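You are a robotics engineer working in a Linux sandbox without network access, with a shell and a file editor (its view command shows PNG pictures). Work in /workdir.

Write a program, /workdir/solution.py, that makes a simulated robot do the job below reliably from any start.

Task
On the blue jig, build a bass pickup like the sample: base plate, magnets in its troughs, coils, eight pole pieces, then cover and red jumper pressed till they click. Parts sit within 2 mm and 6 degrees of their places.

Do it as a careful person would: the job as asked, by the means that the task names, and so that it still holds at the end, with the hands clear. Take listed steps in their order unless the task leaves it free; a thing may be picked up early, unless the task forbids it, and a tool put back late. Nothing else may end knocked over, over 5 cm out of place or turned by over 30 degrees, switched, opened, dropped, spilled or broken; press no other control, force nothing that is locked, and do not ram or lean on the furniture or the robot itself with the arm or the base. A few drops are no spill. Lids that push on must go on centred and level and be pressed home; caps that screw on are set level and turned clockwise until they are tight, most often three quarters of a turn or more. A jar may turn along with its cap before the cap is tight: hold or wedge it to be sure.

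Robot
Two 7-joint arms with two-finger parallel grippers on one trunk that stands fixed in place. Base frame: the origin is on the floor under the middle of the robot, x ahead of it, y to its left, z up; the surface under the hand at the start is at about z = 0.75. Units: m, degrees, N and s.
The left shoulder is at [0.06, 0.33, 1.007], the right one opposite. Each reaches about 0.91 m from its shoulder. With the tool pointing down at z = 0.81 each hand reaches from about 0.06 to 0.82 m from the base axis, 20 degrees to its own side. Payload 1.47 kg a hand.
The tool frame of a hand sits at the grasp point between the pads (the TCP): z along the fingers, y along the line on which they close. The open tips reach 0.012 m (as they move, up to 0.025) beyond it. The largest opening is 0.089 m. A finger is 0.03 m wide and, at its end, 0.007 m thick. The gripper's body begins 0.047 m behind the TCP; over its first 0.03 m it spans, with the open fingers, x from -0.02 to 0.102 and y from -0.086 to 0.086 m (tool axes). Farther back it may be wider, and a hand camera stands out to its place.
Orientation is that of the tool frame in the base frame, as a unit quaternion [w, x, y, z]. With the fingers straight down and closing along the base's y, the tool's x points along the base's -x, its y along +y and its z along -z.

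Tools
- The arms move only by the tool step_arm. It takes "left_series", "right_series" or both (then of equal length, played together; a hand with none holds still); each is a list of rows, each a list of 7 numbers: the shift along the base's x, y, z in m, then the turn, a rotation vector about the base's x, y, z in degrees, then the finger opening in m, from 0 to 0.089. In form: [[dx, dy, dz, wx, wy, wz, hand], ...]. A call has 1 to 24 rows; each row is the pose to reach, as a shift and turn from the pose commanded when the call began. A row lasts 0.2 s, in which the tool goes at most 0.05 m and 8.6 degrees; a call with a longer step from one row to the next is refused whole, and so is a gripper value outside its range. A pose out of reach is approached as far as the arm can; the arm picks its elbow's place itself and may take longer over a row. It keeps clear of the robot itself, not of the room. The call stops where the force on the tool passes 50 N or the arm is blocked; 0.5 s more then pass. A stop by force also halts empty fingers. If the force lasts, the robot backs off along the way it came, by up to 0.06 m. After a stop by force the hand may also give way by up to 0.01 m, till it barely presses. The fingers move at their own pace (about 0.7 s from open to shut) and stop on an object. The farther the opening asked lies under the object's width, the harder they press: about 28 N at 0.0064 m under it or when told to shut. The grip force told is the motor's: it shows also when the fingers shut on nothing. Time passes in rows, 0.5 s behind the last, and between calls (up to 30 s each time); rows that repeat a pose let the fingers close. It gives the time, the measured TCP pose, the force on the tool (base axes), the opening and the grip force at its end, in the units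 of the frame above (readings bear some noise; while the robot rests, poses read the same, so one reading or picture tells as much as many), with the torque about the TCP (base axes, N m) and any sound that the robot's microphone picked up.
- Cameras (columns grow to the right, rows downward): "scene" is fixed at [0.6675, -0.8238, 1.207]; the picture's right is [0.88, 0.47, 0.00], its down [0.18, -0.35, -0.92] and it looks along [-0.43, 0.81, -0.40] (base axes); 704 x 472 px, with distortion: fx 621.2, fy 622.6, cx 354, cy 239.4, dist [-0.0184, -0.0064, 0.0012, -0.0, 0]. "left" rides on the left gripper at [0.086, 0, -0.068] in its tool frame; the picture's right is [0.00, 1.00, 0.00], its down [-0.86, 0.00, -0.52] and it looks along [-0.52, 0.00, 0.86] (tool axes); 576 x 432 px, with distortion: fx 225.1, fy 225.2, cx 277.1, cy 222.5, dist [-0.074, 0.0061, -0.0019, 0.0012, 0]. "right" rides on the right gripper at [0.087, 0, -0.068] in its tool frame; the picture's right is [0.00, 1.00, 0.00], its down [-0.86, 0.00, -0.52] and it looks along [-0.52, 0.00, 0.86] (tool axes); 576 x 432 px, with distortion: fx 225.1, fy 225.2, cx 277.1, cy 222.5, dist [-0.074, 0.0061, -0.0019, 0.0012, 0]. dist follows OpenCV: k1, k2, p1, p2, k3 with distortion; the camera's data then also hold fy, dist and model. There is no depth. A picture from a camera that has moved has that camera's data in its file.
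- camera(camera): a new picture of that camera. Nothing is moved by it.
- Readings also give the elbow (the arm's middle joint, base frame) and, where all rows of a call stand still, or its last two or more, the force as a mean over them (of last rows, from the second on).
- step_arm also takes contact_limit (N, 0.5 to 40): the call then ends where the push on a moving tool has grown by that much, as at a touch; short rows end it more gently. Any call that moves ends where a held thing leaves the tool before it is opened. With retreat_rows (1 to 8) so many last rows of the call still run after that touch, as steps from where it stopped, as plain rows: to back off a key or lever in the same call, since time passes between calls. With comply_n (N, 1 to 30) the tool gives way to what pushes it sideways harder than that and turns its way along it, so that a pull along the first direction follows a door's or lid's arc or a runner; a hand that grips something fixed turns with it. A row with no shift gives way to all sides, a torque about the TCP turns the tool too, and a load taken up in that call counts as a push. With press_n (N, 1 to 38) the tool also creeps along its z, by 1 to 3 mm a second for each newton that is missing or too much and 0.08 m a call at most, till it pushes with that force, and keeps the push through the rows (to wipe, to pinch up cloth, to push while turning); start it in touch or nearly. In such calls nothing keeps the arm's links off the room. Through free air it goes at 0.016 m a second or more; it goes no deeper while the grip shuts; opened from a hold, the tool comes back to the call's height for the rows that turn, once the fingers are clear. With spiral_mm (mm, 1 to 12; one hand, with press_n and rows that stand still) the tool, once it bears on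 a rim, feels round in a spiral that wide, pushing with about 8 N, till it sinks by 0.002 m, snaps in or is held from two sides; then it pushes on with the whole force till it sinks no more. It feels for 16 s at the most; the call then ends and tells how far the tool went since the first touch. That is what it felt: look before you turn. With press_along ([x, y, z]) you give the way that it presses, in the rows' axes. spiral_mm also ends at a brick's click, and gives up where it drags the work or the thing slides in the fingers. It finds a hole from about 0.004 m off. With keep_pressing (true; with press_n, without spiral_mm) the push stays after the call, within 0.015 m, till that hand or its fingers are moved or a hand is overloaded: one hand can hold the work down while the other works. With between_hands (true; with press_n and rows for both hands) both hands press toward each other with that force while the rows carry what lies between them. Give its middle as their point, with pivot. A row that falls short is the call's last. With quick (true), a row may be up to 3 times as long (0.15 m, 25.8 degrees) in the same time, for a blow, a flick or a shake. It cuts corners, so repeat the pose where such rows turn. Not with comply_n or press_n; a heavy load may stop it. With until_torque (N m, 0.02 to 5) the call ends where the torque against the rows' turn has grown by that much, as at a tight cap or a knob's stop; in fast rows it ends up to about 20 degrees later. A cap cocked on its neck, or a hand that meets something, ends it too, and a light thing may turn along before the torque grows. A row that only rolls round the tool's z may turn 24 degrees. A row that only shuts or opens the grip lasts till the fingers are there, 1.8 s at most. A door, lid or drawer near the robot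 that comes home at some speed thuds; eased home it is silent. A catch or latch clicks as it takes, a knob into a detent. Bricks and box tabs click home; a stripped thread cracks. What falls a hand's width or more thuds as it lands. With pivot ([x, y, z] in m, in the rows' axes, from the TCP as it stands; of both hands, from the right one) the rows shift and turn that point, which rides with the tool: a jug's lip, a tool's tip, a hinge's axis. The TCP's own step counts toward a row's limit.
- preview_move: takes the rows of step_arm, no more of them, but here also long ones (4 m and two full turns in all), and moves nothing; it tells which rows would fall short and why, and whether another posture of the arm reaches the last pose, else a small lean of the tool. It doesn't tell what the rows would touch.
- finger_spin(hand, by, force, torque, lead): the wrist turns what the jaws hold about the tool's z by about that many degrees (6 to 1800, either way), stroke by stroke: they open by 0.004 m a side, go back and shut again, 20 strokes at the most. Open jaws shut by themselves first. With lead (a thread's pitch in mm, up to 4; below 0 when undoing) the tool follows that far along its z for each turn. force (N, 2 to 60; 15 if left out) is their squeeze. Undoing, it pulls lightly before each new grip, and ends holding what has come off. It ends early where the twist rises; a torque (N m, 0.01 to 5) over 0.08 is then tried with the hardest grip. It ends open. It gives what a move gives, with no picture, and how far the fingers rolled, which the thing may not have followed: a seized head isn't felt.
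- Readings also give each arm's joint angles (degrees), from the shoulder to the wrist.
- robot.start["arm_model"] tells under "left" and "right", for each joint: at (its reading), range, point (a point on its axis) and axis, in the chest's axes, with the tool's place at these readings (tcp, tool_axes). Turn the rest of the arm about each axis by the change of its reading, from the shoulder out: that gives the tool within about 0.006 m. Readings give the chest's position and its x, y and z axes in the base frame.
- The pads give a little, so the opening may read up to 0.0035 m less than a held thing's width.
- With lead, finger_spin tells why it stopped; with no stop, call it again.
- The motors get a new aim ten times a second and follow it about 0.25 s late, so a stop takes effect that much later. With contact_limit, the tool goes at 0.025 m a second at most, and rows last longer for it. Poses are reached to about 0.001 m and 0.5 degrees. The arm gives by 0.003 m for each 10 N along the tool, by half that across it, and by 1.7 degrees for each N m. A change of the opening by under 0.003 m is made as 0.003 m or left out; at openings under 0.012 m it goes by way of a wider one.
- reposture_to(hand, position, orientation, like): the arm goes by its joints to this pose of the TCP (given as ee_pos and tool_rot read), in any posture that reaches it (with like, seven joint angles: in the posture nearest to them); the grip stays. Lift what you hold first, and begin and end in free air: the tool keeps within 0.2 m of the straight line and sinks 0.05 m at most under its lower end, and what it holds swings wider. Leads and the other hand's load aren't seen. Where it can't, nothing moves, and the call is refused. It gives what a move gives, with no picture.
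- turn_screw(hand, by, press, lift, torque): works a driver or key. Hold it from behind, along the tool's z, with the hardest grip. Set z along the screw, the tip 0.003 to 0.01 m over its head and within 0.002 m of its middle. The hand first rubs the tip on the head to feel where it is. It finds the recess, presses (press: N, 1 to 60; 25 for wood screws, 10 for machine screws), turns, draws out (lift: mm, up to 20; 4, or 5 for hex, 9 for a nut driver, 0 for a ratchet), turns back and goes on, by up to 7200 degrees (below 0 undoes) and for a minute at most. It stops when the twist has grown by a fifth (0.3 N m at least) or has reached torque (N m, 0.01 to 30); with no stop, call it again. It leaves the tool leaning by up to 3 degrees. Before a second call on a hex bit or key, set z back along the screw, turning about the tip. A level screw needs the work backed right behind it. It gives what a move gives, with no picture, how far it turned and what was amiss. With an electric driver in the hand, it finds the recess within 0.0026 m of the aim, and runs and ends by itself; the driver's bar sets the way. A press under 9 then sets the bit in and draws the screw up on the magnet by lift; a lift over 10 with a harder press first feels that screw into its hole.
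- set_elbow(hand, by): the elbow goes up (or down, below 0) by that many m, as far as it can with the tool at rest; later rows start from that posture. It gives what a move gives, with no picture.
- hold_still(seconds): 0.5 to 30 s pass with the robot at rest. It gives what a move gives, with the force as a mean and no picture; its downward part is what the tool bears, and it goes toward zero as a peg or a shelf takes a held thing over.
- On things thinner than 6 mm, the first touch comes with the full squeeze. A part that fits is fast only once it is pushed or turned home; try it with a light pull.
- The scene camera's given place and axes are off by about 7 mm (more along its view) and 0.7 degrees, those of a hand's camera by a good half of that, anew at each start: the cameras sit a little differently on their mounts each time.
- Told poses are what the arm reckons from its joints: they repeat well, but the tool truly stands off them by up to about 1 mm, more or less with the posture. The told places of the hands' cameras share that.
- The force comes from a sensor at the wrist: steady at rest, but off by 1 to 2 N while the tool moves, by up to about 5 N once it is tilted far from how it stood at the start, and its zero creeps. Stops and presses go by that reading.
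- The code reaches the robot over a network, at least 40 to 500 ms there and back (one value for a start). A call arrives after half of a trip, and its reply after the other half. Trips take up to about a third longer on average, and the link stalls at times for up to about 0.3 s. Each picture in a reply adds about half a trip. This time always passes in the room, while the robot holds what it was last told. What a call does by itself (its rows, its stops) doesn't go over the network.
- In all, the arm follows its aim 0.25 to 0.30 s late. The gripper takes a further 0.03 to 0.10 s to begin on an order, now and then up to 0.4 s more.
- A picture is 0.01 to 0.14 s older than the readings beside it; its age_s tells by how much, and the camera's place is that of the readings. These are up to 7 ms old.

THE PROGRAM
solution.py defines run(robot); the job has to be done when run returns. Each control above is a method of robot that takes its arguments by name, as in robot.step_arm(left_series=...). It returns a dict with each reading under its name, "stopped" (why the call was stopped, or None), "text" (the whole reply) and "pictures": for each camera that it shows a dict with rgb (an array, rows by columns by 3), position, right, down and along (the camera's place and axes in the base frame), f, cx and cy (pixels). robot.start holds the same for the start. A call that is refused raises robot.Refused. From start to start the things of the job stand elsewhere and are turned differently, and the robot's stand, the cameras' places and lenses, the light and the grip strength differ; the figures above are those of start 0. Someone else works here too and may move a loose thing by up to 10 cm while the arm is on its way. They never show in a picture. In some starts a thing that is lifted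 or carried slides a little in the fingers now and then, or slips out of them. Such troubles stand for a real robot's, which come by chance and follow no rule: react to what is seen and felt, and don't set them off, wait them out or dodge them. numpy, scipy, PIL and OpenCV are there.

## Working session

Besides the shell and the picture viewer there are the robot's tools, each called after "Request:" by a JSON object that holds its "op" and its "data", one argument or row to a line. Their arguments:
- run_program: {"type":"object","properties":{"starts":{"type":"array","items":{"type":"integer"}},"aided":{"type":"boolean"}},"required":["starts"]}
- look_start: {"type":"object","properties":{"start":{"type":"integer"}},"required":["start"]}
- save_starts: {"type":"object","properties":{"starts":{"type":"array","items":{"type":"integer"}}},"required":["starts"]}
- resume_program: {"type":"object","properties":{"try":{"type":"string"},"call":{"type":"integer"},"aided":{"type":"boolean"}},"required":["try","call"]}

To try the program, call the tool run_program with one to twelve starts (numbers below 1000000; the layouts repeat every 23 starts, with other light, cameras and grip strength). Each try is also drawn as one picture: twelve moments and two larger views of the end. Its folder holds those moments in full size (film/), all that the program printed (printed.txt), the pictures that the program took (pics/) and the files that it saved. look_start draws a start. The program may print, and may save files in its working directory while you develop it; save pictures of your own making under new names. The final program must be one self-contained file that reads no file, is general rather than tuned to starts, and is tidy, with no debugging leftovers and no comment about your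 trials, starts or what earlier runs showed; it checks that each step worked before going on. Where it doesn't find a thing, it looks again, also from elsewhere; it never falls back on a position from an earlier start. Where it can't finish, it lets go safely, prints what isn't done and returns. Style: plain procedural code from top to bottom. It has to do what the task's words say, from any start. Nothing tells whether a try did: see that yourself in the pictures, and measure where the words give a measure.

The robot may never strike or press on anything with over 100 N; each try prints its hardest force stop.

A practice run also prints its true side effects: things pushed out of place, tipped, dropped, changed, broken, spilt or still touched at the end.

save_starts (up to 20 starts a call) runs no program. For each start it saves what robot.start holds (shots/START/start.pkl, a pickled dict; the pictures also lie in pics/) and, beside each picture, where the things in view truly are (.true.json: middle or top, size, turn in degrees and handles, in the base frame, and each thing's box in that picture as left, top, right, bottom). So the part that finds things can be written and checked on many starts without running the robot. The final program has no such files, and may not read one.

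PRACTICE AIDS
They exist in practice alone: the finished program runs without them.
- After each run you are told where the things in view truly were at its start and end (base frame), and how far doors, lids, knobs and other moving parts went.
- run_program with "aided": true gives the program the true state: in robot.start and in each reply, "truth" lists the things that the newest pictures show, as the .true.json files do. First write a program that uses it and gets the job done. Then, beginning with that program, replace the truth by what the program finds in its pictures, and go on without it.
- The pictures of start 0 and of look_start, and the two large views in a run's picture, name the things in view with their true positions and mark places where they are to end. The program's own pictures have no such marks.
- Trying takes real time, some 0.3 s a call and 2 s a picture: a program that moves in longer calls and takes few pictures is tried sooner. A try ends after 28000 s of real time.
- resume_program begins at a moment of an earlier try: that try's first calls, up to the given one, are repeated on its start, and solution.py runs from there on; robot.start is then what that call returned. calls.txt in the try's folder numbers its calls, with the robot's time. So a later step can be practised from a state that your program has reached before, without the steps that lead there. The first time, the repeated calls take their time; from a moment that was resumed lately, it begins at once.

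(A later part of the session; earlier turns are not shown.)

Request:
{"op": "run_program", "data": {
  "starts": [1,2,3,4,5,7,8,9,10,11,12],
  "aided": true
}}

```text
start 1: the program ran to its end; ended at 131 s after 68 calls; force stops 0; side effects: none; picture: runs/010_start1/film.png
truly, at the start (base frame, m): base plate middle [0.815, 0.139, 0.768], turned 130.0 degrees; magnet bar middle [0.717, 0.111, 0.764], turned -135.0 degrees; wound coil middle [0.816, 0.161, 0.756], turned -138.0 degrees; magnet bar middle [0.681, 0.143, 0.764], turned -130.0 degrees; wound coil middle [0.74, 0.26, 0.756], turned -17.0 degrees; pole piece middle [0.754, -0.033, 0.759], turned -177.0 degrees; pole piece middle [0.567, -0.194, 0.759], turned 175.0 degrees; pole piece middle [0.62, 0.117, 0.759], turned -68.0 degrees; pole piece middle [0.329, -0.225, 0.759], turned 107.0 degrees; pole piece middle [0.33, -0.095, 0.759], turned 147.0 degrees; pole piece middle [0.638, -0.117, 0.759], turned 21.0 degrees; pole piece middle [0.337, -0.146, 0.759], turned 63.0 degrees; pole piece middle [0.256, -0.167, 0.759], turned 56.0 degrees; pickup cover middle [0.5, -0.164, 0.759], turned -119.0 degrees; red jumper middle [0.509, 0.037, 0.756], turned 55.0 degrees; pole rack middle [0.41, -0.099, 0.754], turned -135.0 degrees
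truly, at the end (base frame, m): base plate middle [0.815, 0.139, 0.768], turned 130.0 degrees; magnet bar middle [0.717, 0.111, 0.764], turned -135.0 degrees; wound coil middle [0.816, 0.161, 0.756], turned -138.0 degrees; magnet bar middle [0.681, 0.143, 0.764], turned -130.0 degrees; wound coil middle [0.74, 0.26, 0.756], turned -17.0 degrees; pole piece middle [0.567, -0.194, 0.759], turned 175.0 degrees; pole piece middle [0.62, 0.117, 0.759], turned -68.0 degrees; pole piece middle [0.329, -0.225, 0.759], turned 107.0 degrees; pole piece middle [0.33, -0.095, 0.759], turned 147.0 degrees; pole piece middle [0.638, -0.117, 0.759], turned 21.0 degrees; pole piece middle [0.337, -0.146, 0.759], turned 63.0 degrees; pole piece middle [0.256, -0.167, 0.759], turned 56.0 degrees; pickup cover middle [0.5, -0.164, 0.759], turned -119.0 degrees; red jumper middle [0.509, 0.037, 0.756], turned 55.0 degrees; rusty stripped screw middle [1.009, 0.149, 0.753], turned -6.0 degrees; guitar pick middle [1.064, 0.189, 0.752], turned -105.0 degrees
left [614.8 -41.1 749.6] -134.99 0.88 1408 [-0.6  0.7 -1.1] [ 0.1  -0.18 -0.24] [1.19 1.23 1.44]
right [616.6 -43.  750.2] -135.06 0.88 1360 [ 3.9 -0.5 -2.4] [-0.31 -0.25 -0.58] [1.31 1.4  1.63]
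real 150 cpu 1 views 28

start 2: the program ran to its end; ended at 110 s after 65 calls; force stops 0; side effects: none; picture: runs/010_start2/film.png
truly, at the start (base frame, m): base plate middle [0.549, 0.79, 0.756], turned -81.0 degrees; magnet bar middle [0.479, 0.637, 0.764], turned -92.0 degrees; wound coil middle [0.424, 0.737, 0.756], turned 122.0 degrees; magnet bar middle [0.431, 0.635, 0.764], turned -87.0 degrees; wound coil middle [0.557, 0.894, 0.756], turned 1.0 degrees; pole piece middle [0.586, 0.342, 0.759], turned -61.0 degrees; pole piece middle [0.433, 0.46, 0.759], turned -162.0 degrees; pole piece middle [0.515, 0.57, 0.759], turned -1.0 degrees; pole piece middle [0.449, 0.374, 0.759], turned 114.0 degrees; pole piece middle [0.395, 0.096, 0.759], turned -75.0 degrees; pole piece middle [0.416, 0.562, 0.759], turned -156.0 degrees; pole piece middle [0.514, 0.334, 0.759], turned 39.0 degrees; pole piece middle [0.354, 0.153, 0.759], turned -113.0 degrees; pickup cover middle [0.384, 0.409, 0.759], turned 93.0 degrees; red jumper middle [0.455, 0.569, 0.756], turned 37.0 degrees; blue jig middle [0.515, 0.455, 0.762], turned -90.0 degrees
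truly, at the end (base frame, m): base plate middle [0.549, 0.79, 0.756], turned -81.0 degrees; magnet bar middle [0.479, 0.637, 0.764], turned -92.0 degrees; wound coil middle [0.424, 0.737, 0.756], turned 122.0 degrees; magnet bar middle [0.431, 0.635, 0.764], turned -87.0 degrees; wound coil middle [0.557, 0.894, 0.756], turned 1.0 degrees; pole piece middle [0.586, 0.342, 0.759], turned -61.0 degrees; pole piece middle [0.433, 0.46, 0.759], turned -162.0 degrees; pole piece middle [0.515, 0.57, 0.759], turned -1.0 degrees; pole piece middle [0.449, 0.374, 0.759], turned 114.0 degrees; pole piece middle [0.395, 0.096, 0.759], turned -75.0 degrees; pole piece middle [0.416, 0.562, 0.759], turned -156.0 degrees; pole piece middle [0.514, 0.334, 0.759], turned 39.0 degrees; pole piece middle [0.354, 0.153, 0.759], turned -113.0 degrees; pickup cover middle [0.384, 0.409, 0.759], turned 93.0 degrees; red jumper middle [0.455, 0.569, 0.756], turned 37.0 degrees; rusty stripped screw middle [0.659, 0.869, 0.753], turned 39.0 degrees
left [514.3 456.2 750.5] -89.86 0.83 1400 [-3.6 -0.9  1.3] [ 0.19 -0.06 -0.4 ] [1.25 1.29 1.48]
right [516.7 454.2 750. ] -89.65 0.89 1377 [-1.6 -0.2 -7.3] [-0.23  0.41 -0.36] [1.3  1.38 1.68]
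real 130 cpu 1 views 28

start 3: the program ran to its end; ended at 124 s after 68 calls; force stops 0; side effects: none; picture: runs/010_start3/film.png
truly, at the start (base frame, m): base plate middle [0.844, 0.2, 0.766], turned 170.0 degrees; magnet bar middle [0.726, 0.115, 0.764], turned -135.0 degrees; wound coil middle [0.612, 0.064, 0.756], turned 177.0 degrees; magnet bar middle [0.69, 0.147, 0.764], turned -130.0 degrees; wound coil middle [0.829, 0.162, 0.756], turned -161.0 degrees; pole piece middle [0.696, 0.039, 0.759], turned 86.0 degrees; pole piece middle [0.631, -0.004, 0.759], turned 131.0 degrees; pole piece middle [0.448, -0.042, 0.759], turned 21.0 degrees; pole piece middle [0.33, -0.245, 0.759], turned 168.0 degrees; pole piece middle [0.588, -0.02, 0.759], turned 76.0 degrees; pole piece middle [0.577, -0.049, 0.759], turned -16.0 degrees; pole piece middle [0.526, -0.062, 0.759], turned -43.0 degrees; pole piece middle [0.691, -0.138, 0.759], turned 0.0 degrees; pickup cover middle [0.542, -0.209, 0.759], turned -110.0 degrees; red jumper middle [0.639, -0.22, 0.756], turned 151.0 degrees; pole rack middle [0.446, -0.134, 0.754], turned -135.0 degrees
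truly, at the end (base frame, m): base plate middle [0.844, 0.2, 0.766], turned 170.0 degrees; magnet bar middle [0.726, 0.115, 0.764], turned -135.0 degrees; wound coil middle [0.612, 0.064, 0.756], turned 177.0 degrees; magnet bar middle [0.69, 0.147, 0.764], turned -130.0 degrees; wound coil middle [0.829, 0.162, 0.756], turned -161.0 degrees; pole piece middle [0.696, 0.039, 0.759], turned 86.0 degrees; pole piece middle [0.631, -0.004, 0.759], turned 131.0 degrees; pole piece middle [0.448, -0.042, 0.759], turned 21.0 degrees; pole piece middle [0.33, -0.245, 0.759], turned 168.0 degrees; pole piece middle [0.588, -0.02, 0.759], turned 76.0 degrees; pole piece middle [0.577, -0.049, 0.759], turned -16.0 degrees; pole piece middle [0.526, -0.062, 0.759], turned -43.0 degrees; pole piece middle [0.691, -0.138, 0.759], turned 0.0 degrees; pickup cover middle [0.542, -0.209, 0.759], turned -110.0 degrees; red jumper middle [0.639, -0.22, 0.756], turned 151.0 degrees; rusty stripped screw middle [1.045, 0.114, 0.753], turned -6.0 degrees
left [650.5 -78.2 750.3] -135.17 0.81 1405 [0.7 2.9 5.2] [-0.66 -0.18  0.23] [1.06 1.03 1.11]
right [650.9 -76.1 750.4] -134.95 0.96 1326 [ 2.4  2.1 -4.8] [-0.7  -0.15  0.15] [1.16 1.13 1.24]
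real 141 cpu 1 views 28

start 4: the program ran to its end; ended at 149 s after 68 calls; force stops 0; side effects: none; picture: runs/010_start4/film.png
truly, at the start (base frame, m): base plate middle [0.839, 0.385, 0.764], turned -75.0 degrees; magnet bar middle [0.734, 0.267, 0.764], turned -146.0 degrees; wound coil middle [0.911, 0.255, 0.756], turned 25.0 degrees; magnet bar middle [0.705, 0.305, 0.764], turned -141.0 degrees; wound coil middle [0.835, 0.314, 0.756], turned -141.0 degrees; pole piece middle [0.595, 0.097, 0.759], turned 45.0 degrees; pole piece middle [0.476, -0.06, 0.759], turned -82.0 degrees; pole piece middle [0.603, 0.155, 0.759], turned -128.0 degrees; pole piece middle [0.661, 0.172, 0.759], turned 127.0 degrees; pole piece middle [0.554, 0.16, 0.759], turned 78.0 degrees; pole piece middle [0.554, 0.088, 0.759], turned -91.0 degrees; pole piece middle [0.54, 0.198, 0.759], turned -120.0 degrees; pole piece middle [0.529, 0.0, 0.759], turned 103.0 degrees; pickup cover middle [0.552, -0.073, 0.759], turned -153.0 degrees; red jumper middle [0.516, 0.17, 0.756], turned -56.0 degrees; pole rack middle [0.445, 0.007, 0.754], turned -135.0 degrees
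truly, at the end (base frame, m): base plate middle [0.839, 0.385, 0.764], turned -75.0 degrees; magnet bar middle [0.734, 0.267, 0.764], turned -146.0 degrees; wound coil middle [0.911, 0.255, 0.756], turned 25.0 degrees; magnet bar middle [0.705, 0.305, 0.764], turned -141.0 degrees; wound coil middle [0.835, 0.314, 0.756], turned -141.0 degrees; pole piece middle [0.595, 0.097, 0.759], turned 45.0 degrees; pole piece middle [0.476, -0.06, 0.759], turned -82.0 degrees; pole piece middle [0.603, 0.155, 0.759], turned -128.0 degrees; pole piece middle [0.661, 0.172, 0.759], turned 127.0 degrees; pole piece middle [0.554, 0.16, 0.759], turned 78.0 degrees; pole piece middle [0.554, 0.088, 0.759], turned -91.0 degrees; pole piece middle [0.54, 0.198, 0.759], turned -120.0 degrees; pole piece middle [0.529, 0.0, 0.759], turned 103.0 degrees; pickup cover middle [0.552, -0.073, 0.759], turned -153.0 degrees; red jumper middle [0.516, 0.17, 0.756], turned -56.0 degrees; rusty stripped screw middle [1.045, 0.255, 0.753], turned -6.0 degrees
left [651.6  63.2 750.5] -135.19 0.91 1404 [-0.2  3.7 -6.1] [-0.38 -0.14  0.13] [1.31 1.29 1.38]
right [649.4  63.  750. ] -134.92 0.83 1361 [ 0.   2.2 -5.9] [-0.52  0.36  0.04] [1.43 1.33 1.41]
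real 165 cpu 1 views 28

start 5: the program ran to its end; ended at 126 s after 68 calls; force stops 0; side effects: none; picture: runs/010_start5/film.png
truly, at the start (base frame, m): base plate middle [0.814, 0.35, 0.767], turned -16.0 degrees; magnet bar middle [0.722, 0.217, 0.764], turned -140.0 degrees; wound coil middle [0.881, 0.238, 0.756], turned 86.0 degrees; magnet bar middle [0.69, 0.252, 0.764], turned -135.0 degrees; wound coil middle [0.84, 0.342, 0.756], turned -128.0 degrees; pole piece middle [0.393, 0.012, 0.755], turned -134.0 degrees; pole piece middle [0.563, 0.076, 0.759], turned 59.0 degrees; pole piece middle [0.489, 0.14, 0.759], turned 163.0 degrees; pole piece middle [0.37, -0.114, 0.759], turned 92.0 degrees; pole piece middle [0.635, 0.221, 0.759], turned 19.0 degrees; pole piece middle [0.602, 0.108, 0.759], turned -6.0 degrees; pole piece middle [0.323, -0.073, 0.759], turned 37.0 degrees; pole piece middle [0.479, 0.095, 0.759], turned 159.0 degrees; pickup cover middle [0.561, -0.069, 0.759], turned -125.0 degrees; red jumper middle [0.564, 0.141, 0.756], turned -27.0 degrees; mounted sample middle [0.438, -0.17, 0.767], turned -135.0 degrees
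truly, at the end (base frame, m): base plate middle [0.814, 0.35, 0.767], turned -16.0 degrees; magnet bar middle [0.722, 0.217, 0.764], turned -140.0 degrees; wound coil middle [0.881, 0.238, 0.756], turned 86.0 degrees; magnet bar middle [0.69, 0.252, 0.764], turned -135.0 degrees; wound coil middle [0.84, 0.342, 0.756], turned -128.0 degrees; pole piece middle [0.393, 0.012, 0.755], turned -134.0 degrees; pole piece middle [0.563, 0.076, 0.759], turned 59.0 degrees; pole piece middle [0.489, 0.14, 0.759], turned 163.0 degrees; pole piece middle [0.37, -0.114, 0.759], turned 92.0 degrees; pole piece middle [0.635, 0.221, 0.759], turned 19.0 degrees; pole piece middle [0.602, 0.108, 0.759], turned -6.0 degrees; pole piece middle [0.323, -0.073, 0.759], turned 37.0 degrees; pole piece middle [0.479, 0.095, 0.759], turned 159.0 degrees; pickup cover middle [0.561, -0.069, 0.759], turned -125.0 degrees; red jumper middle [0.564, 0.141, 0.756], turned -27.0 degrees; rusty stripped screw middle [1.045, 0.255, 0.753], turned -6.0 degrees
left [651.1  64.2 750.2] -134.89 0.87 1409 [ 2.2  1.4 -3.2] [-0.47 -0.08 -0.01] [1.26 1.23 1.27]
right [650.6  62.  749.7] -135.57 0.84 1372 [ 1.1  2.3 -3.8] [-0.08 -0.72  0.47] [1.19 1.14 1.19]
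real 144 cpu 1 views 28

start 7: the program ran to its end; ended at 121 s after 68 calls; force stops 0; side effects: none; picture: runs/010_start7/film.png
truly, at the start (base frame, m): base plate middle [0.876, 0.23, 0.756], turned -72.0 degrees; magnet bar middle [0.691, 0.102, 0.764], turned -143.0 degrees; wound coil middle [0.822, 0.11, 0.756], turned -36.0 degrees; magnet bar middle [0.66, 0.139, 0.764], turned -138.0 degrees; wound coil middle [0.728, 0.228, 0.756], turned -45.0 degrees; pole piece middle [0.71, -0.181, 0.759], turned -48.0 degrees; pole piece middle [0.318, -0.216, 0.759], turned -141.0 degrees; pole piece middle [0.581, 0.057, 0.759], turned 34.0 degrees; pole piece middle [0.343, -0.161, 0.759], turned 46.0 degrees; pole piece middle [0.501, 0.072, 0.759], turned -109.0 degrees; pole piece middle [0.504, 0.027, 0.759], turned -83.0 degrees; pole piece middle [0.547, -0.021, 0.759], turned 137.0 degrees; pole piece middle [0.325, -0.182, 0.759], turned 7.0 degrees; pickup cover middle [0.501, -0.191, 0.759], turned -48.0 degrees; red jumper middle [0.673, 0.227, 0.756], turned -125.0 degrees; pole rack middle [0.41, -0.099, 0.754], turned -135.0 degrees
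truly, at the end (base frame, m): base plate middle [0.876, 0.23, 0.756], turned -72.0 degrees; magnet bar middle [0.691, 0.102, 0.764], turned -143.0 degrees; wound coil middle [0.822, 0.11, 0.756], turned -36.0 degrees; magnet bar middle [0.66, 0.139, 0.764], turned -138.0 degrees; wound coil middle [0.728, 0.228, 0.756], turned -45.0 degrees; pole piece middle [0.71, -0.181, 0.759], turned -48.0 degrees; pole piece middle [0.318, -0.216, 0.759], turned -141.0 degrees; pole piece middle [0.581, 0.057, 0.759], turned 34.0 degrees; pole piece middle [0.343, -0.161, 0.759], turned 46.0 degrees; pole piece middle [0.501, 0.072, 0.759], turned -109.0 degrees; pole piece middle [0.504, 0.027, 0.759], turned -83.0 degrees; pole piece middle [0.547, -0.021, 0.759], turned 137.0 degrees; pole piece middle [0.325, -0.182, 0.759], turned 7.0 degrees; pickup cover middle [0.501, -0.191, 0.759], turned -48.0 degrees; rusty stripped screw middle [1.009, 0.149, 0.753], turned -6.0 degrees; guitar pick middle [1.064, 0.189, 0.752], turned -105.0 degrees
left [616.  -43.6 750.2] -135.03 0.71 1412 [ 6.  -3.6  1.5] [ 0.27 -0.52 -0.22] [0.96 0.95 0.98]
right [614.1 -42.8 750. ] -135.11 0.85 1375 [ 0.4 -1.8 -4.2] [ 0.24  0.03 -0.06] [1.07 1.08 1.15]
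real 144 cpu 1 views 28

start 8: the program ran to its end; ended at 146 s after 69 calls; force stops 0; side effects: none; picture: runs/010_start8/film.png
truly, at the start (base frame, m): base plate middle [0.798, 0.196, 0.764], turned -142.0 degrees; magnet bar middle [0.695, 0.03, 0.764], turned -144.0 degrees; wound coil middle [0.807, 0.071, 0.756], turned 140.0 degrees; magnet bar middle [0.665, 0.067, 0.764], turned -139.0 degrees; wound coil middle [0.718, 0.16, 0.756], turned -11.0 degrees; pole piece middle [0.513, -0.085, 0.759], turned 173.0 degrees; pole piece middle [0.541, 0.042, 0.759], turned -168.0 degrees; pole piece middle [0.472, -0.083, 0.759], turned -7.0 degrees; pole piece middle [0.353, -0.301, 0.759], turned 89.0 degrees; pole piece middle [0.474, -0.028, 0.759], turned -106.0 degrees; pole piece middle [0.667, -0.154, 0.759], turned -51.0 degrees; pole piece middle [0.507, -0.167, 0.759], turned 30.0 degrees; pole piece middle [0.35, -0.247, 0.759], turned -94.0 degrees; pickup cover middle [0.505, -0.242, 0.759], turned -139.0 degrees; red jumper middle [0.531, -0.037, 0.756], turned -125.0 degrees; pole rack middle [0.41, -0.17, 0.754], turned -135.0 degrees
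truly, at the end (base frame, m): base plate middle [0.798, 0.196, 0.764], turned -142.0 degrees; magnet bar middle [0.695, 0.03, 0.764], turned -144.0 degrees; wound coil middle [0.807, 0.071, 0.756], turned 140.0 degrees; magnet bar middle [0.665, 0.067, 0.764], turned -139.0 degrees; wound coil middle [0.718, 0.16, 0.756], turned -11.0 degrees; pole piece middle [0.513, -0.085, 0.759], turned 173.0 degrees; pole piece middle [0.541, 0.042, 0.759], turned -168.0 degrees; pole piece middle [0.472, -0.083, 0.759], turned -7.0 degrees; pole piece middle [0.353, -0.301, 0.759], turned 89.0 degrees; pole piece middle [0.474, -0.028, 0.759], turned -106.0 degrees; pole piece middle [0.667, -0.154, 0.759], turned -51.0 degrees; pole piece middle [0.507, -0.167, 0.759], turned 30.0 degrees; pole piece middle [0.35, -0.247, 0.759], turned -94.0 degrees; pickup cover middle [0.505, -0.242, 0.759], turned -139.0 degrees; red jumper middle [0.531, -0.037, 0.756], turned -125.0 degrees; rusty stripped screw middle [1.009, 0.078, 0.753], turned -6.0 degrees
left [ 615.  -113.3  750. ] -135.09 0.8 1413 [ 0.7  0.6 -3.8] [ 0.11  0.05 -0.22] [1.03 1.04 1.11]
right [ 615.  -111.2  750.7] -135.05 0.93 1344 [-1.4  2.5  2.6] [ 0.01  0.1  -0.09] [1.07 1.11 1.24]
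real 160 cpu 1 views 28

start 9: the program ran to its end; ended at 137 s after 68 calls; force stops 0; side effects: none; picture: runs/010_start9/film.png
truly, at the start (base frame, m): base plate middle [0.652, 0.333, 0.756], turned 179.0 degrees; magnet bar middle [0.617, 0.208, 0.764], turned -90.0 degrees; wound coil middle [0.507, 0.436, 0.756], turned 50.0 degrees; magnet bar middle [0.569, 0.206, 0.764], turned -85.0 degrees; wound coil middle [0.62, 0.46, 0.756], turned -52.0 degrees; pole piece middle [0.563, 0.073, 0.759], turned -49.0 degrees; pole piece middle [0.507, -0.24, 0.759], turned -25.0 degrees; pole piece middle [0.59, -0.054, 0.759], turned 108.0 degrees; pole piece middle [0.571, 0.027, 0.759], turned 172.0 degrees; pole piece middle [0.541, 0.039, 0.759], turned 170.0 degrees; pole piece middle [0.558, -0.041, 0.759], turned 90.0 degrees; pole piece middle [0.491, -0.032, 0.759], turned -78.0 degrees; pole piece middle [0.572, -0.253, 0.759], turned -128.0 degrees; pickup cover middle [0.639, -0.126, 0.759], turned -94.0 degrees; red jumper middle [0.528, 0.289, 0.756], turned -120.0 degrees; pole rack middle [0.56, -0.13, 0.754], turned -90.0 degrees
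truly, at the end (base frame, m): base plate middle [0.652, 0.333, 0.756], turned 179.0 degrees; magnet bar middle [0.617, 0.208, 0.764], turned -90.0 degrees; wound coil middle [0.507, 0.436, 0.756], turned 50.0 degrees; magnet bar middle [0.569, 0.206, 0.764], turned -85.0 degrees; wound coil middle [0.62, 0.46, 0.756], turned -52.0 degrees; pole piece middle [0.563, 0.073, 0.759], turned -49.0 degrees; pole piece middle [0.507, -0.24, 0.759], turned -25.0 degrees; pole piece middle [0.59, -0.054, 0.759], turned 108.0 degrees; pole piece middle [0.571, 0.027, 0.759], turned 172.0 degrees; pole piece middle [0.541, 0.039, 0.759], turned 170.0 degrees; pole piece middle [0.558, -0.041, 0.759], turned 90.0 degrees; pole piece middle [0.491, -0.032, 0.759], turned -78.0 degrees; pole piece middle [0.572, -0.253, 0.759], turned -128.0 degrees; pickup cover middle [0.639, -0.126, 0.759], turned -94.0 degrees; red jumper middle [0.528, 0.289, 0.756], turned -120.0 degrees; guitar pick middle [0.819, 0.536, 0.752], turned -60.0 degrees
left [664.8  53.7 750.2] -89.95 0.89 1377 [ 1.7  2.9 -5.9] [-0.26  0.55  0.26] [1.23 1.16 1.17]
right [664.9  55.3 750.1] -90.24 0.95 1395 [ 0.9 -3.4 -3.6] [-0.21 -0.36  0.34] [1.23 1.18 1.24]
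real 154 cpu 1 views 28

start 10: the program ran to its end; ended at 147 s after 68 calls; force stops 0; side effects: none; picture: runs/010_start10/film.png
truly, at the start (base frame, m): base plate middle [0.772, 0.3, 0.765], turned -94.0 degrees; magnet bar middle [0.709, 0.146, 0.764], turned -137.0 degrees; wound coil middle [0.732, 0.292, 0.756], turned 121.0 degrees; magnet bar middle [0.675, 0.179, 0.764], turned -132.0 degrees; wound coil middle [0.873, 0.234, 0.756], turned -109.0 degrees; pole piece middle [0.484, 0.021, 0.759], turned -134.0 degrees; pole piece middle [0.549, 0.04, 0.759], turned 106.0 degrees; pole piece middle [0.495, -0.041, 0.759], turned 144.0 degrees; pole piece middle [0.33, -0.248, 0.759], turned -81.0 degrees; pole piece middle [0.559, 0.133, 0.759], turned 25.0 degrees; pole piece middle [0.666, -0.098, 0.759], turned 53.0 degrees; pole piece middle [0.693, 0.078, 0.759], turned -15.0 degrees; pole piece middle [0.58, 0.027, 0.759], turned 63.0 degrees; pickup cover middle [0.506, -0.187, 0.759], turned -90.0 degrees; red jumper middle [0.366, -0.2, 0.756], turned -158.0 degrees; pole rack middle [0.41, -0.099, 0.754], turned -135.0 degrees
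truly, at the end (base frame, m): base plate middle [0.772, 0.3, 0.765], turned -94.0 degrees; magnet bar middle [0.709, 0.146, 0.764], turned -137.0 degrees; wound coil middle [0.732, 0.292, 0.756], turned 121.0 degrees; magnet bar middle [0.675, 0.179, 0.764], turned -132.0 degrees; wound coil middle [0.873, 0.234, 0.756], turned -109.0 degrees; pole piece middle [0.484, 0.021, 0.759], turned -134.0 degrees; pole piece middle [0.549, 0.04, 0.759], turned 106.0 degrees; pole piece middle [0.495, -0.041, 0.759], turned 144.0 degrees; pole piece middle [0.33, -0.248, 0.759], turned -81.0 degrees; pole piece middle [0.559, 0.133, 0.759], turned 25.0 degrees; pole piece middle [0.666, -0.098, 0.759], turned 53.0 degrees; pole piece middle [0.693, 0.078, 0.759], turned -15.0 degrees; pole piece middle [0.58, 0.027, 0.759], turned 63.0 degrees; pickup cover middle [0.506, -0.187, 0.759], turned -90.0 degrees; red jumper middle [0.366, -0.2, 0.756], turned -158.0 degrees; rusty stripped screw middle [1.009, 0.149, 0.753], turned -6.0 degrees
left [615.5 -42.2 749.6] -135.14 0.73 1406 [-3.1 -0.1 -2.7] [ 0.33 -0.22  0.14] [1.11 1.05 1.11]
right [614.  -42.8 751.1] -135.09 0.84 1344 [2.5 1.4 4.4] [-0.13  0.27  0.  ] [1.43 1.38 1.44]
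real 172 cpu 1 views 28

start 11: the program ran to its end; ended at 135 s after 68 calls; force stops 0; side effects: none; picture: runs/010_start11/film.png
truly, at the start (base frame, m): base plate middle [0.677, 0.39, 0.756], turned 8.0 degrees; magnet bar middle [0.572, 0.202, 0.764], turned -96.0 degrees; wound coil middle [0.58, 0.281, 0.756], turned 14.0 degrees; magnet bar middle [0.524, 0.204, 0.764], turned -91.0 degrees; wound coil middle [0.533, 0.401, 0.756], turned 1.0 degrees; pole piece middle [0.728, 0.157, 0.759], turned 22.0 degrees; pole piece middle [0.543, 0.105, 0.759], turned 175.0 degrees; pole piece middle [0.732, -0.128, 0.759], turned -105.0 degrees; pole piece middle [0.563, 0.054, 0.759], turned 16.0 degrees; pole piece middle [0.545, -0.013, 0.759], turned -67.0 degrees; pole piece middle [0.511, 0.007, 0.759], turned 41.0 degrees; pole piece middle [0.621, -0.062, 0.759], turned -42.0 degrees; pole piece middle [0.59, -0.277, 0.759], turned -21.0 degrees; pickup cover middle [0.68, -0.11, 0.759], turned -94.0 degrees; red jumper middle [0.764, 0.176, 0.756], turned 98.0 degrees; parts rest middle [0.582, 0.201, 0.756], turned -93.0 degrees
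truly, at the end (base frame, m): base plate middle [0.677, 0.39, 0.756], turned 8.0 degrees; magnet bar middle [0.572, 0.202, 0.764], turned -96.0 degrees; wound coil middle [0.58, 0.281, 0.756], turned 14.0 degrees; magnet bar middle [0.524, 0.204, 0.764], turned -91.0 degrees; wound coil middle [0.533, 0.401, 0.756], turned 1.0 degrees; pole piece middle [0.728, 0.157, 0.759], turned 22.0 degrees; pole piece middle [0.543, 0.105, 0.759], turned 175.0 degrees; pole piece middle [0.732, -0.128, 0.759], turned -105.0 degrees; pole piece middle [0.563, 0.054, 0.759], turned 16.0 degrees; pole piece middle [0.545, -0.013, 0.759], turned -67.0 degrees; pole piece middle [0.511, 0.007, 0.759], turned 41.0 degrees; pole piece middle [0.621, -0.062, 0.759], turned -42.0 degrees; pole piece middle [0.59, -0.277, 0.759], turned -21.0 degrees; pickup cover middle [0.68, -0.11, 0.759], turned -94.0 degrees; red jumper middle [0.764, 0.176, 0.756], turned 98.0 degrees; guitar pick middle [0.819, 0.536, 0.752], turned -60.0 degrees
left [665.2  54.3 750.3] -90.04 0.9 1401 [-0.1 -0.6 -2.9] [-0.16  0.23 -0.32] [1.24 1.21 1.29]
right [664.9  56.  750.4] -90.04 0.9 1355 [-4.   1.1 -6. ] [-0.28 -0.01  0.11] [1.49 1.38 1.44]
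real 153 cpu 1 views 28

start 12: the program ran to its end; ended at 135 s after 68 calls; force stops 0; side effects: none; picture: runs/010_start12/film.png
truly, at the start (base frame, m): base plate middle [0.617, 0.153, 0.756], turned 45.0 degrees; magnet bar middle [0.766, 0.189, 0.764], turned -138.0 degrees; wound coil middle [0.91, 0.398, 0.756], turned -142.0 degrees; magnet bar middle [0.732, 0.223, 0.764], turned -133.0 degrees; wound coil middle [0.876, 0.271, 0.756], turned -73.0 degrees; pole piece middle [0.549, 0.082, 0.759], turned 81.0 degrees; pole piece middle [0.61, -0.043, 0.759], turned 46.0 degrees; pole piece middle [0.433, 0.015, 0.759], turned 4.0 degrees; pole piece middle [0.349, -0.114, 0.759], turned 23.0 degrees; pole piece middle [0.632, 0.07, 0.759], turned 168.0 degrees; pole piece middle [0.369, -0.069, 0.759], turned -3.0 degrees; pole piece middle [0.522, -0.121, 0.759], turned -114.0 degrees; pole piece middle [0.565, 0.053, 0.759], turned 81.0 degrees; pickup cover middle [0.614, -0.113, 0.759], turned -129.0 degrees; red jumper middle [0.815, 0.013, 0.756], turned 68.0 degrees; mounted sample middle [0.474, -0.205, 0.767], turned -135.0 degrees
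truly, at the end (base frame, m): base plate middle [0.617, 0.153, 0.756], turned 45.0 degrees; magnet bar middle [0.766, 0.189, 0.764], turned -138.0 degrees; wound coil middle [0.91, 0.398, 0.756], turned -142.0 degrees; magnet bar middle [0.732, 0.223, 0.764], turned -133.0 degrees; wound coil middle [0.876, 0.271, 0.756], turned -73.0 degrees; pole piece middle [0.549, 0.082, 0.759], turned 81.0 degrees; pole piece middle [0.61, -0.043, 0.759], turned 46.0 degrees; pole piece middle [0.433, 0.015, 0.759], turned 4.0 degrees; pole piece middle [0.349, -0.114, 0.759], turned 23.0 degrees; pole piece middle [0.632, 0.07, 0.759], turned 168.0 degrees; pole piece middle [0.369, -0.069, 0.759], turned -3.0 degrees; pole piece middle [0.522, -0.121, 0.759], turned -114.0 degrees; pole piece middle [0.565, 0.053, 0.759], turned 81.0 degrees; pickup cover middle [0.614, -0.113, 0.759], turned -129.0 degrees; red jumper middle [0.815, 0.013, 0.756], turned 68.0 degrees; rusty stripped screw middle [1.08, 0.219, 0.753], turned -6.0 degrees
left [686.2  29.3 749.8] -135.06 0.85 1392 [-2.   4.2  4.4] [-0.49  0.1   0.26] [1.27 1.31 1.38]
right [686.8  27.2 750.4] -134.91 0.85 1354 [2.3 3.6 5.7] [ 0.04  0.44 -0.17] [1.34 1.36 1.51]
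real 151 cpu 1 views 28
```

```bash
cd /workdir && ls && cat src/a_base.py
```

```text
dev.py
lib0.py
mont.py
pics
runs
shots
show.py
solution.py
src
start0
t2.py
t_ba.py
t_rect.py
t_survey.py
v
vis0.py
zoom.py
"""Builds a bass pickup on the blue jig. Lengths are in metres, angles in degrees."""
import cv2
import numpy as np
from scipy.spatial.transform import Rotation

MM = 0.001
UP = np.array([0.0, 0.0, 1.0])
HANDS = ("left", "right")
TABLE = 0.75
OPEN = 0.089
CARRY_HEIGHT = TABLE + 0.056
FULL_STRETCH = 0.644

state = {}


# ---------------------------------------------------------------- frames

def frame(x=0.0, y=0.0, z=0.0, yaw=0.0, pitch=0.0, roll=0.0):
    pose = np.eye(4)
    pose[:3, :3] = Rotation.from_euler("ZYX", [yaw, pitch, roll], degrees=True).as_matrix()
    pose[:3, 3] = x, y, z
    return pose


def hand_frame(point, yaw, tilt=0.0):
    """Fingers down with the camera toward `yaw`; a positive tilt raises the camera's side."""
    return frame(*point, yaw=yaw, pitch=-tilt, roll=180.0)


def nudge(step):
    """The small motion of a shift and a rotation vector in radians."""
    pose = np.eye(4)
    pose[:3, :3] = cv2.Rodrigues(np.array(step[3:6], float))[0]
    pose[:3, 3] = step[:3]
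    return pose


def shifted(pose, shift):
    pose = pose.copy()
    pose[:3, 3] += shift
    return pose


def apply(pose, points):
    return np.asarray(points) @ pose[:3, :3].T + pose[:3, 3]


def inverse(pose):
    return np.linalg.inv(pose)


def norm(vectors):
    return np.linalg.norm(vectors, axis=-1)


def unit(vectors):
    return vectors / np.maximum(norm(vectors), 1e-9)[..., None]


def wrap(angle):
    return (angle + 180.0) % 360.0 - 180.0


def heading(vector):
    return float(np.degrees(np.arctan2(vector[1], vector[0])))


def turn_between(start, end):
    return Rotation.from_matrix(end[:3, :3] @ start[:3, :3].T).as_rotvec(degrees=True)


def apart(one, other):
    """The distance of two poses over the table."""
    return float(norm(one[:2, 3] - other[:2, 3]))


# ---------------------------------------------------------------- the arms

def tip_length(gap):
    """How far the fingertips stand beyond the TCP; they swing on 55 mm links."""
    return float(np.sqrt(0.055 ** 2 - (gap / 2 - 0.0089) ** 2)) - 0.0294


def posture(hand, pose):
    """Shoulder-to-wrist distance, wrist bend and wrist roll of the elbow-up arm at a pose."""
    along, side = pose[:3, 2], pose[:3, 0]
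    centre = pose[:3, 3] - 0.247 * along - state["shoulder"][hand]
    forearm = centre
    for _ in range(5):
        offset = unit(forearm - along * (forearm @ along))
        wrist = centre - 0.076 * offset
        span = float(norm(wrist))
        bend = np.arccos(np.clip((span ** 2 + 0.0347) / (0.7024 * span), -1, 1))
        pitch = np.arcsin(wrist[2] / span) - bend - np.radians(12.75)
        forearm = np.append(unit(wrist[:2]) * np.cos(pitch), np.sin(pitch))
    roll = np.arctan2(offset @ pose[:3, 1], offset @ side)
    return span, np.degrees(np.arccos(np.clip(forearm @ along, -1, 1))), np.degrees(roll)


def reachable(hand, pose, spare=0.0):
    span, bend, roll = posture(hand, pose)
    return 0.19 < span < FULL_STRETCH - spare and bend > 14 and abs(roll) < 162


def bearing(hand, point):
    return heading(point[:2] - state["shoulder"][hand][:2])


def drawn_in(hand, pose):
    """The pose, moved toward the shoulder as far as the arm's length demands."""
    for _ in range(3):
        excess = max(posture(hand, pose)[0] - FULL_STRETCH, 0.0)
        pose = shifted(pose, -excess * np.append(unit(pose[:2, 3] - state["shoulder"][hand][:2]), 0))
    return pose


def measured(hand):
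    w, x, y, z = state["reading"][hand + "_tool_rot"]
    pose = frame(*state["reading"][hand + "_ee_pos"])
    pose[:3, :3] = Rotation.from_quat([x, y, z, w]).as_matrix()
    return pose


def finger_gap(hand):
    return state["reading"][hand + "_finger_gap"]


def play(hand, poses, **options):
    """Sends one row per pose. Returns why the arm stopped, or None."""
    for first in range(0, len(poses), 24):
        chunk, start = poses[first:first + 24], state["aim"][hand]
        rows = [[*(pose[:3, 3] - start[:3, 3]).tolist(), *turn_between(start, pose).tolist(),
                 float(state["gap"][hand])] for pose in chunk]
        reply = state["reading"] = state["robot"].step_arm(**{hand + "_series": rows}, **options)
        state["heard"] += reply["text"].lower()
        state["aim"][hand], here = chunk[-1], measured(hand)
        if reply["stopped"] or norm(here[:3, 3] - chunk[-1][:3, 3]) > 0.015:
            state["aim"][hand] = here
            return reply["stopped"] or "fell short"
    return None


def rows_between(hand, start, end, step=0.04):
    """Poses on a straight line, turning the way round that the last joint allows."""
    yaws = [heading(pose[:3, 1]) + 90 for pose in (start, end)]
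    bearings = [bearing(hand, pose[:3, 3]) for pose in (start, end)]
    spin = wrap(yaws[1] - bearings[1]) - wrap(yaws[0] - bearings[0]) + wrap(bearings[1] - bearings[0])
    leans = [frame(yaw=-yaw) @ pose for yaw, pose in zip(yaws, (start, end))]
    lean, shift = turn_between(*leans), end[:3, 3] - start[:3, 3]
    count = max(1, int(np.ceil(max(norm(shift) / step, np.hypot(spin, norm(lean)) / 7.2))))
    poses = []
    for part in np.arange(1, count + 1) / count:
        pose = frame(yaw=yaws[0] + spin * part) @ nudge([0, 0, 0, *np.radians(lean * part)]) @ leans[0]
        pose[:3, 3] = start[:3, 3] + shift * part
        poses.append(pose)
    return poses


def move(hand, end, step=0.04, rest=1, **options):
    return play(hand, rows_between(hand, state["aim"][hand], end, step) + [end] * rest, **options)


def set_fingers(hand, gap):
    state["gap"][hand] = gap
    return play(hand, [state["aim"][hand]] * 3)


def travel(hand, end, gap=None, below=0.0):
    """Up, across and down to a pose; `below` is how far a load hangs under the fingertips."""
    other = HANDS[hand == "left"]
    if state["busy"] == other:
        park(other)
    state["busy"] = hand
    start, safe = state["aim"][hand], CARRY_HEIGHT + 0.031 + below
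    over_start, over_end = (drawn_in(hand, shifted(pose, UP * max(safe - pose[2, 3], 0))) for pose in (start, end))
    rise = rows_between(hand, start, over_start, 0.025) if over_start[2, 3] > start[2, 3] + MM else []
    across = [drawn_in(hand, pose) for pose in rows_between(hand, over_start, over_end, 0.036)]
    descent = rows_between(hand, over_end, end, 0.025) if over_end[2, 3] > end[2, 3] + MM else []
    if gap is not None and abs(gap - state["gap"][hand]) > MM:
        if rise:
            play(hand, rise)
        rise, state["gap"][hand] = [], gap
        across += [across[-1]] * max(0, 4 - len(across))
    return play(hand, rise + across + descent + [(across + descent)[-1]] * 2)


def park(hand):
    state["busy"] = hand
    point = state["shoulder"][hand] + [0.27, 0.2 if hand == "left" else -0.2, -0.02]
    travel(hand, hand_frame(point, bearing(hand, point)))
    state["busy"] = None


def unfold(hand, pose):
    """Takes the arm by its joints to a pose, with the elbow up."""
    x, y, z, w = Rotation.from_matrix(pose[:3, :3]).as_quat()
    state["reading"] = state["robot"].reposture_to(
        hand=hand, position=pose[:3, 3].tolist(), orientation=[w, x, y, z], like=[0, -10, 0, 110, 0, 70, 0])
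    state["aim"][hand] = measured(hand)


def pointing_at(hand, point, distance, spare=0.01):
    """The most upright pose in reach whose fingers point at a spot from a distance."""
    for tilt in range(0, 56, 5):
        pose = hand_frame(point, bearing(hand, point), tilt) @ frame(z=-distance)
        if reachable(hand, pose, spare):
            return pose
    return drawn_in(hand, hand_frame(point, bearing(hand, point), 45) @ frame(z=-distance))


def nearer_hand(point):
    return min(HANDS, key=lambda hand: norm(point[:2] - state["shoulder"][hand][:2]))
```

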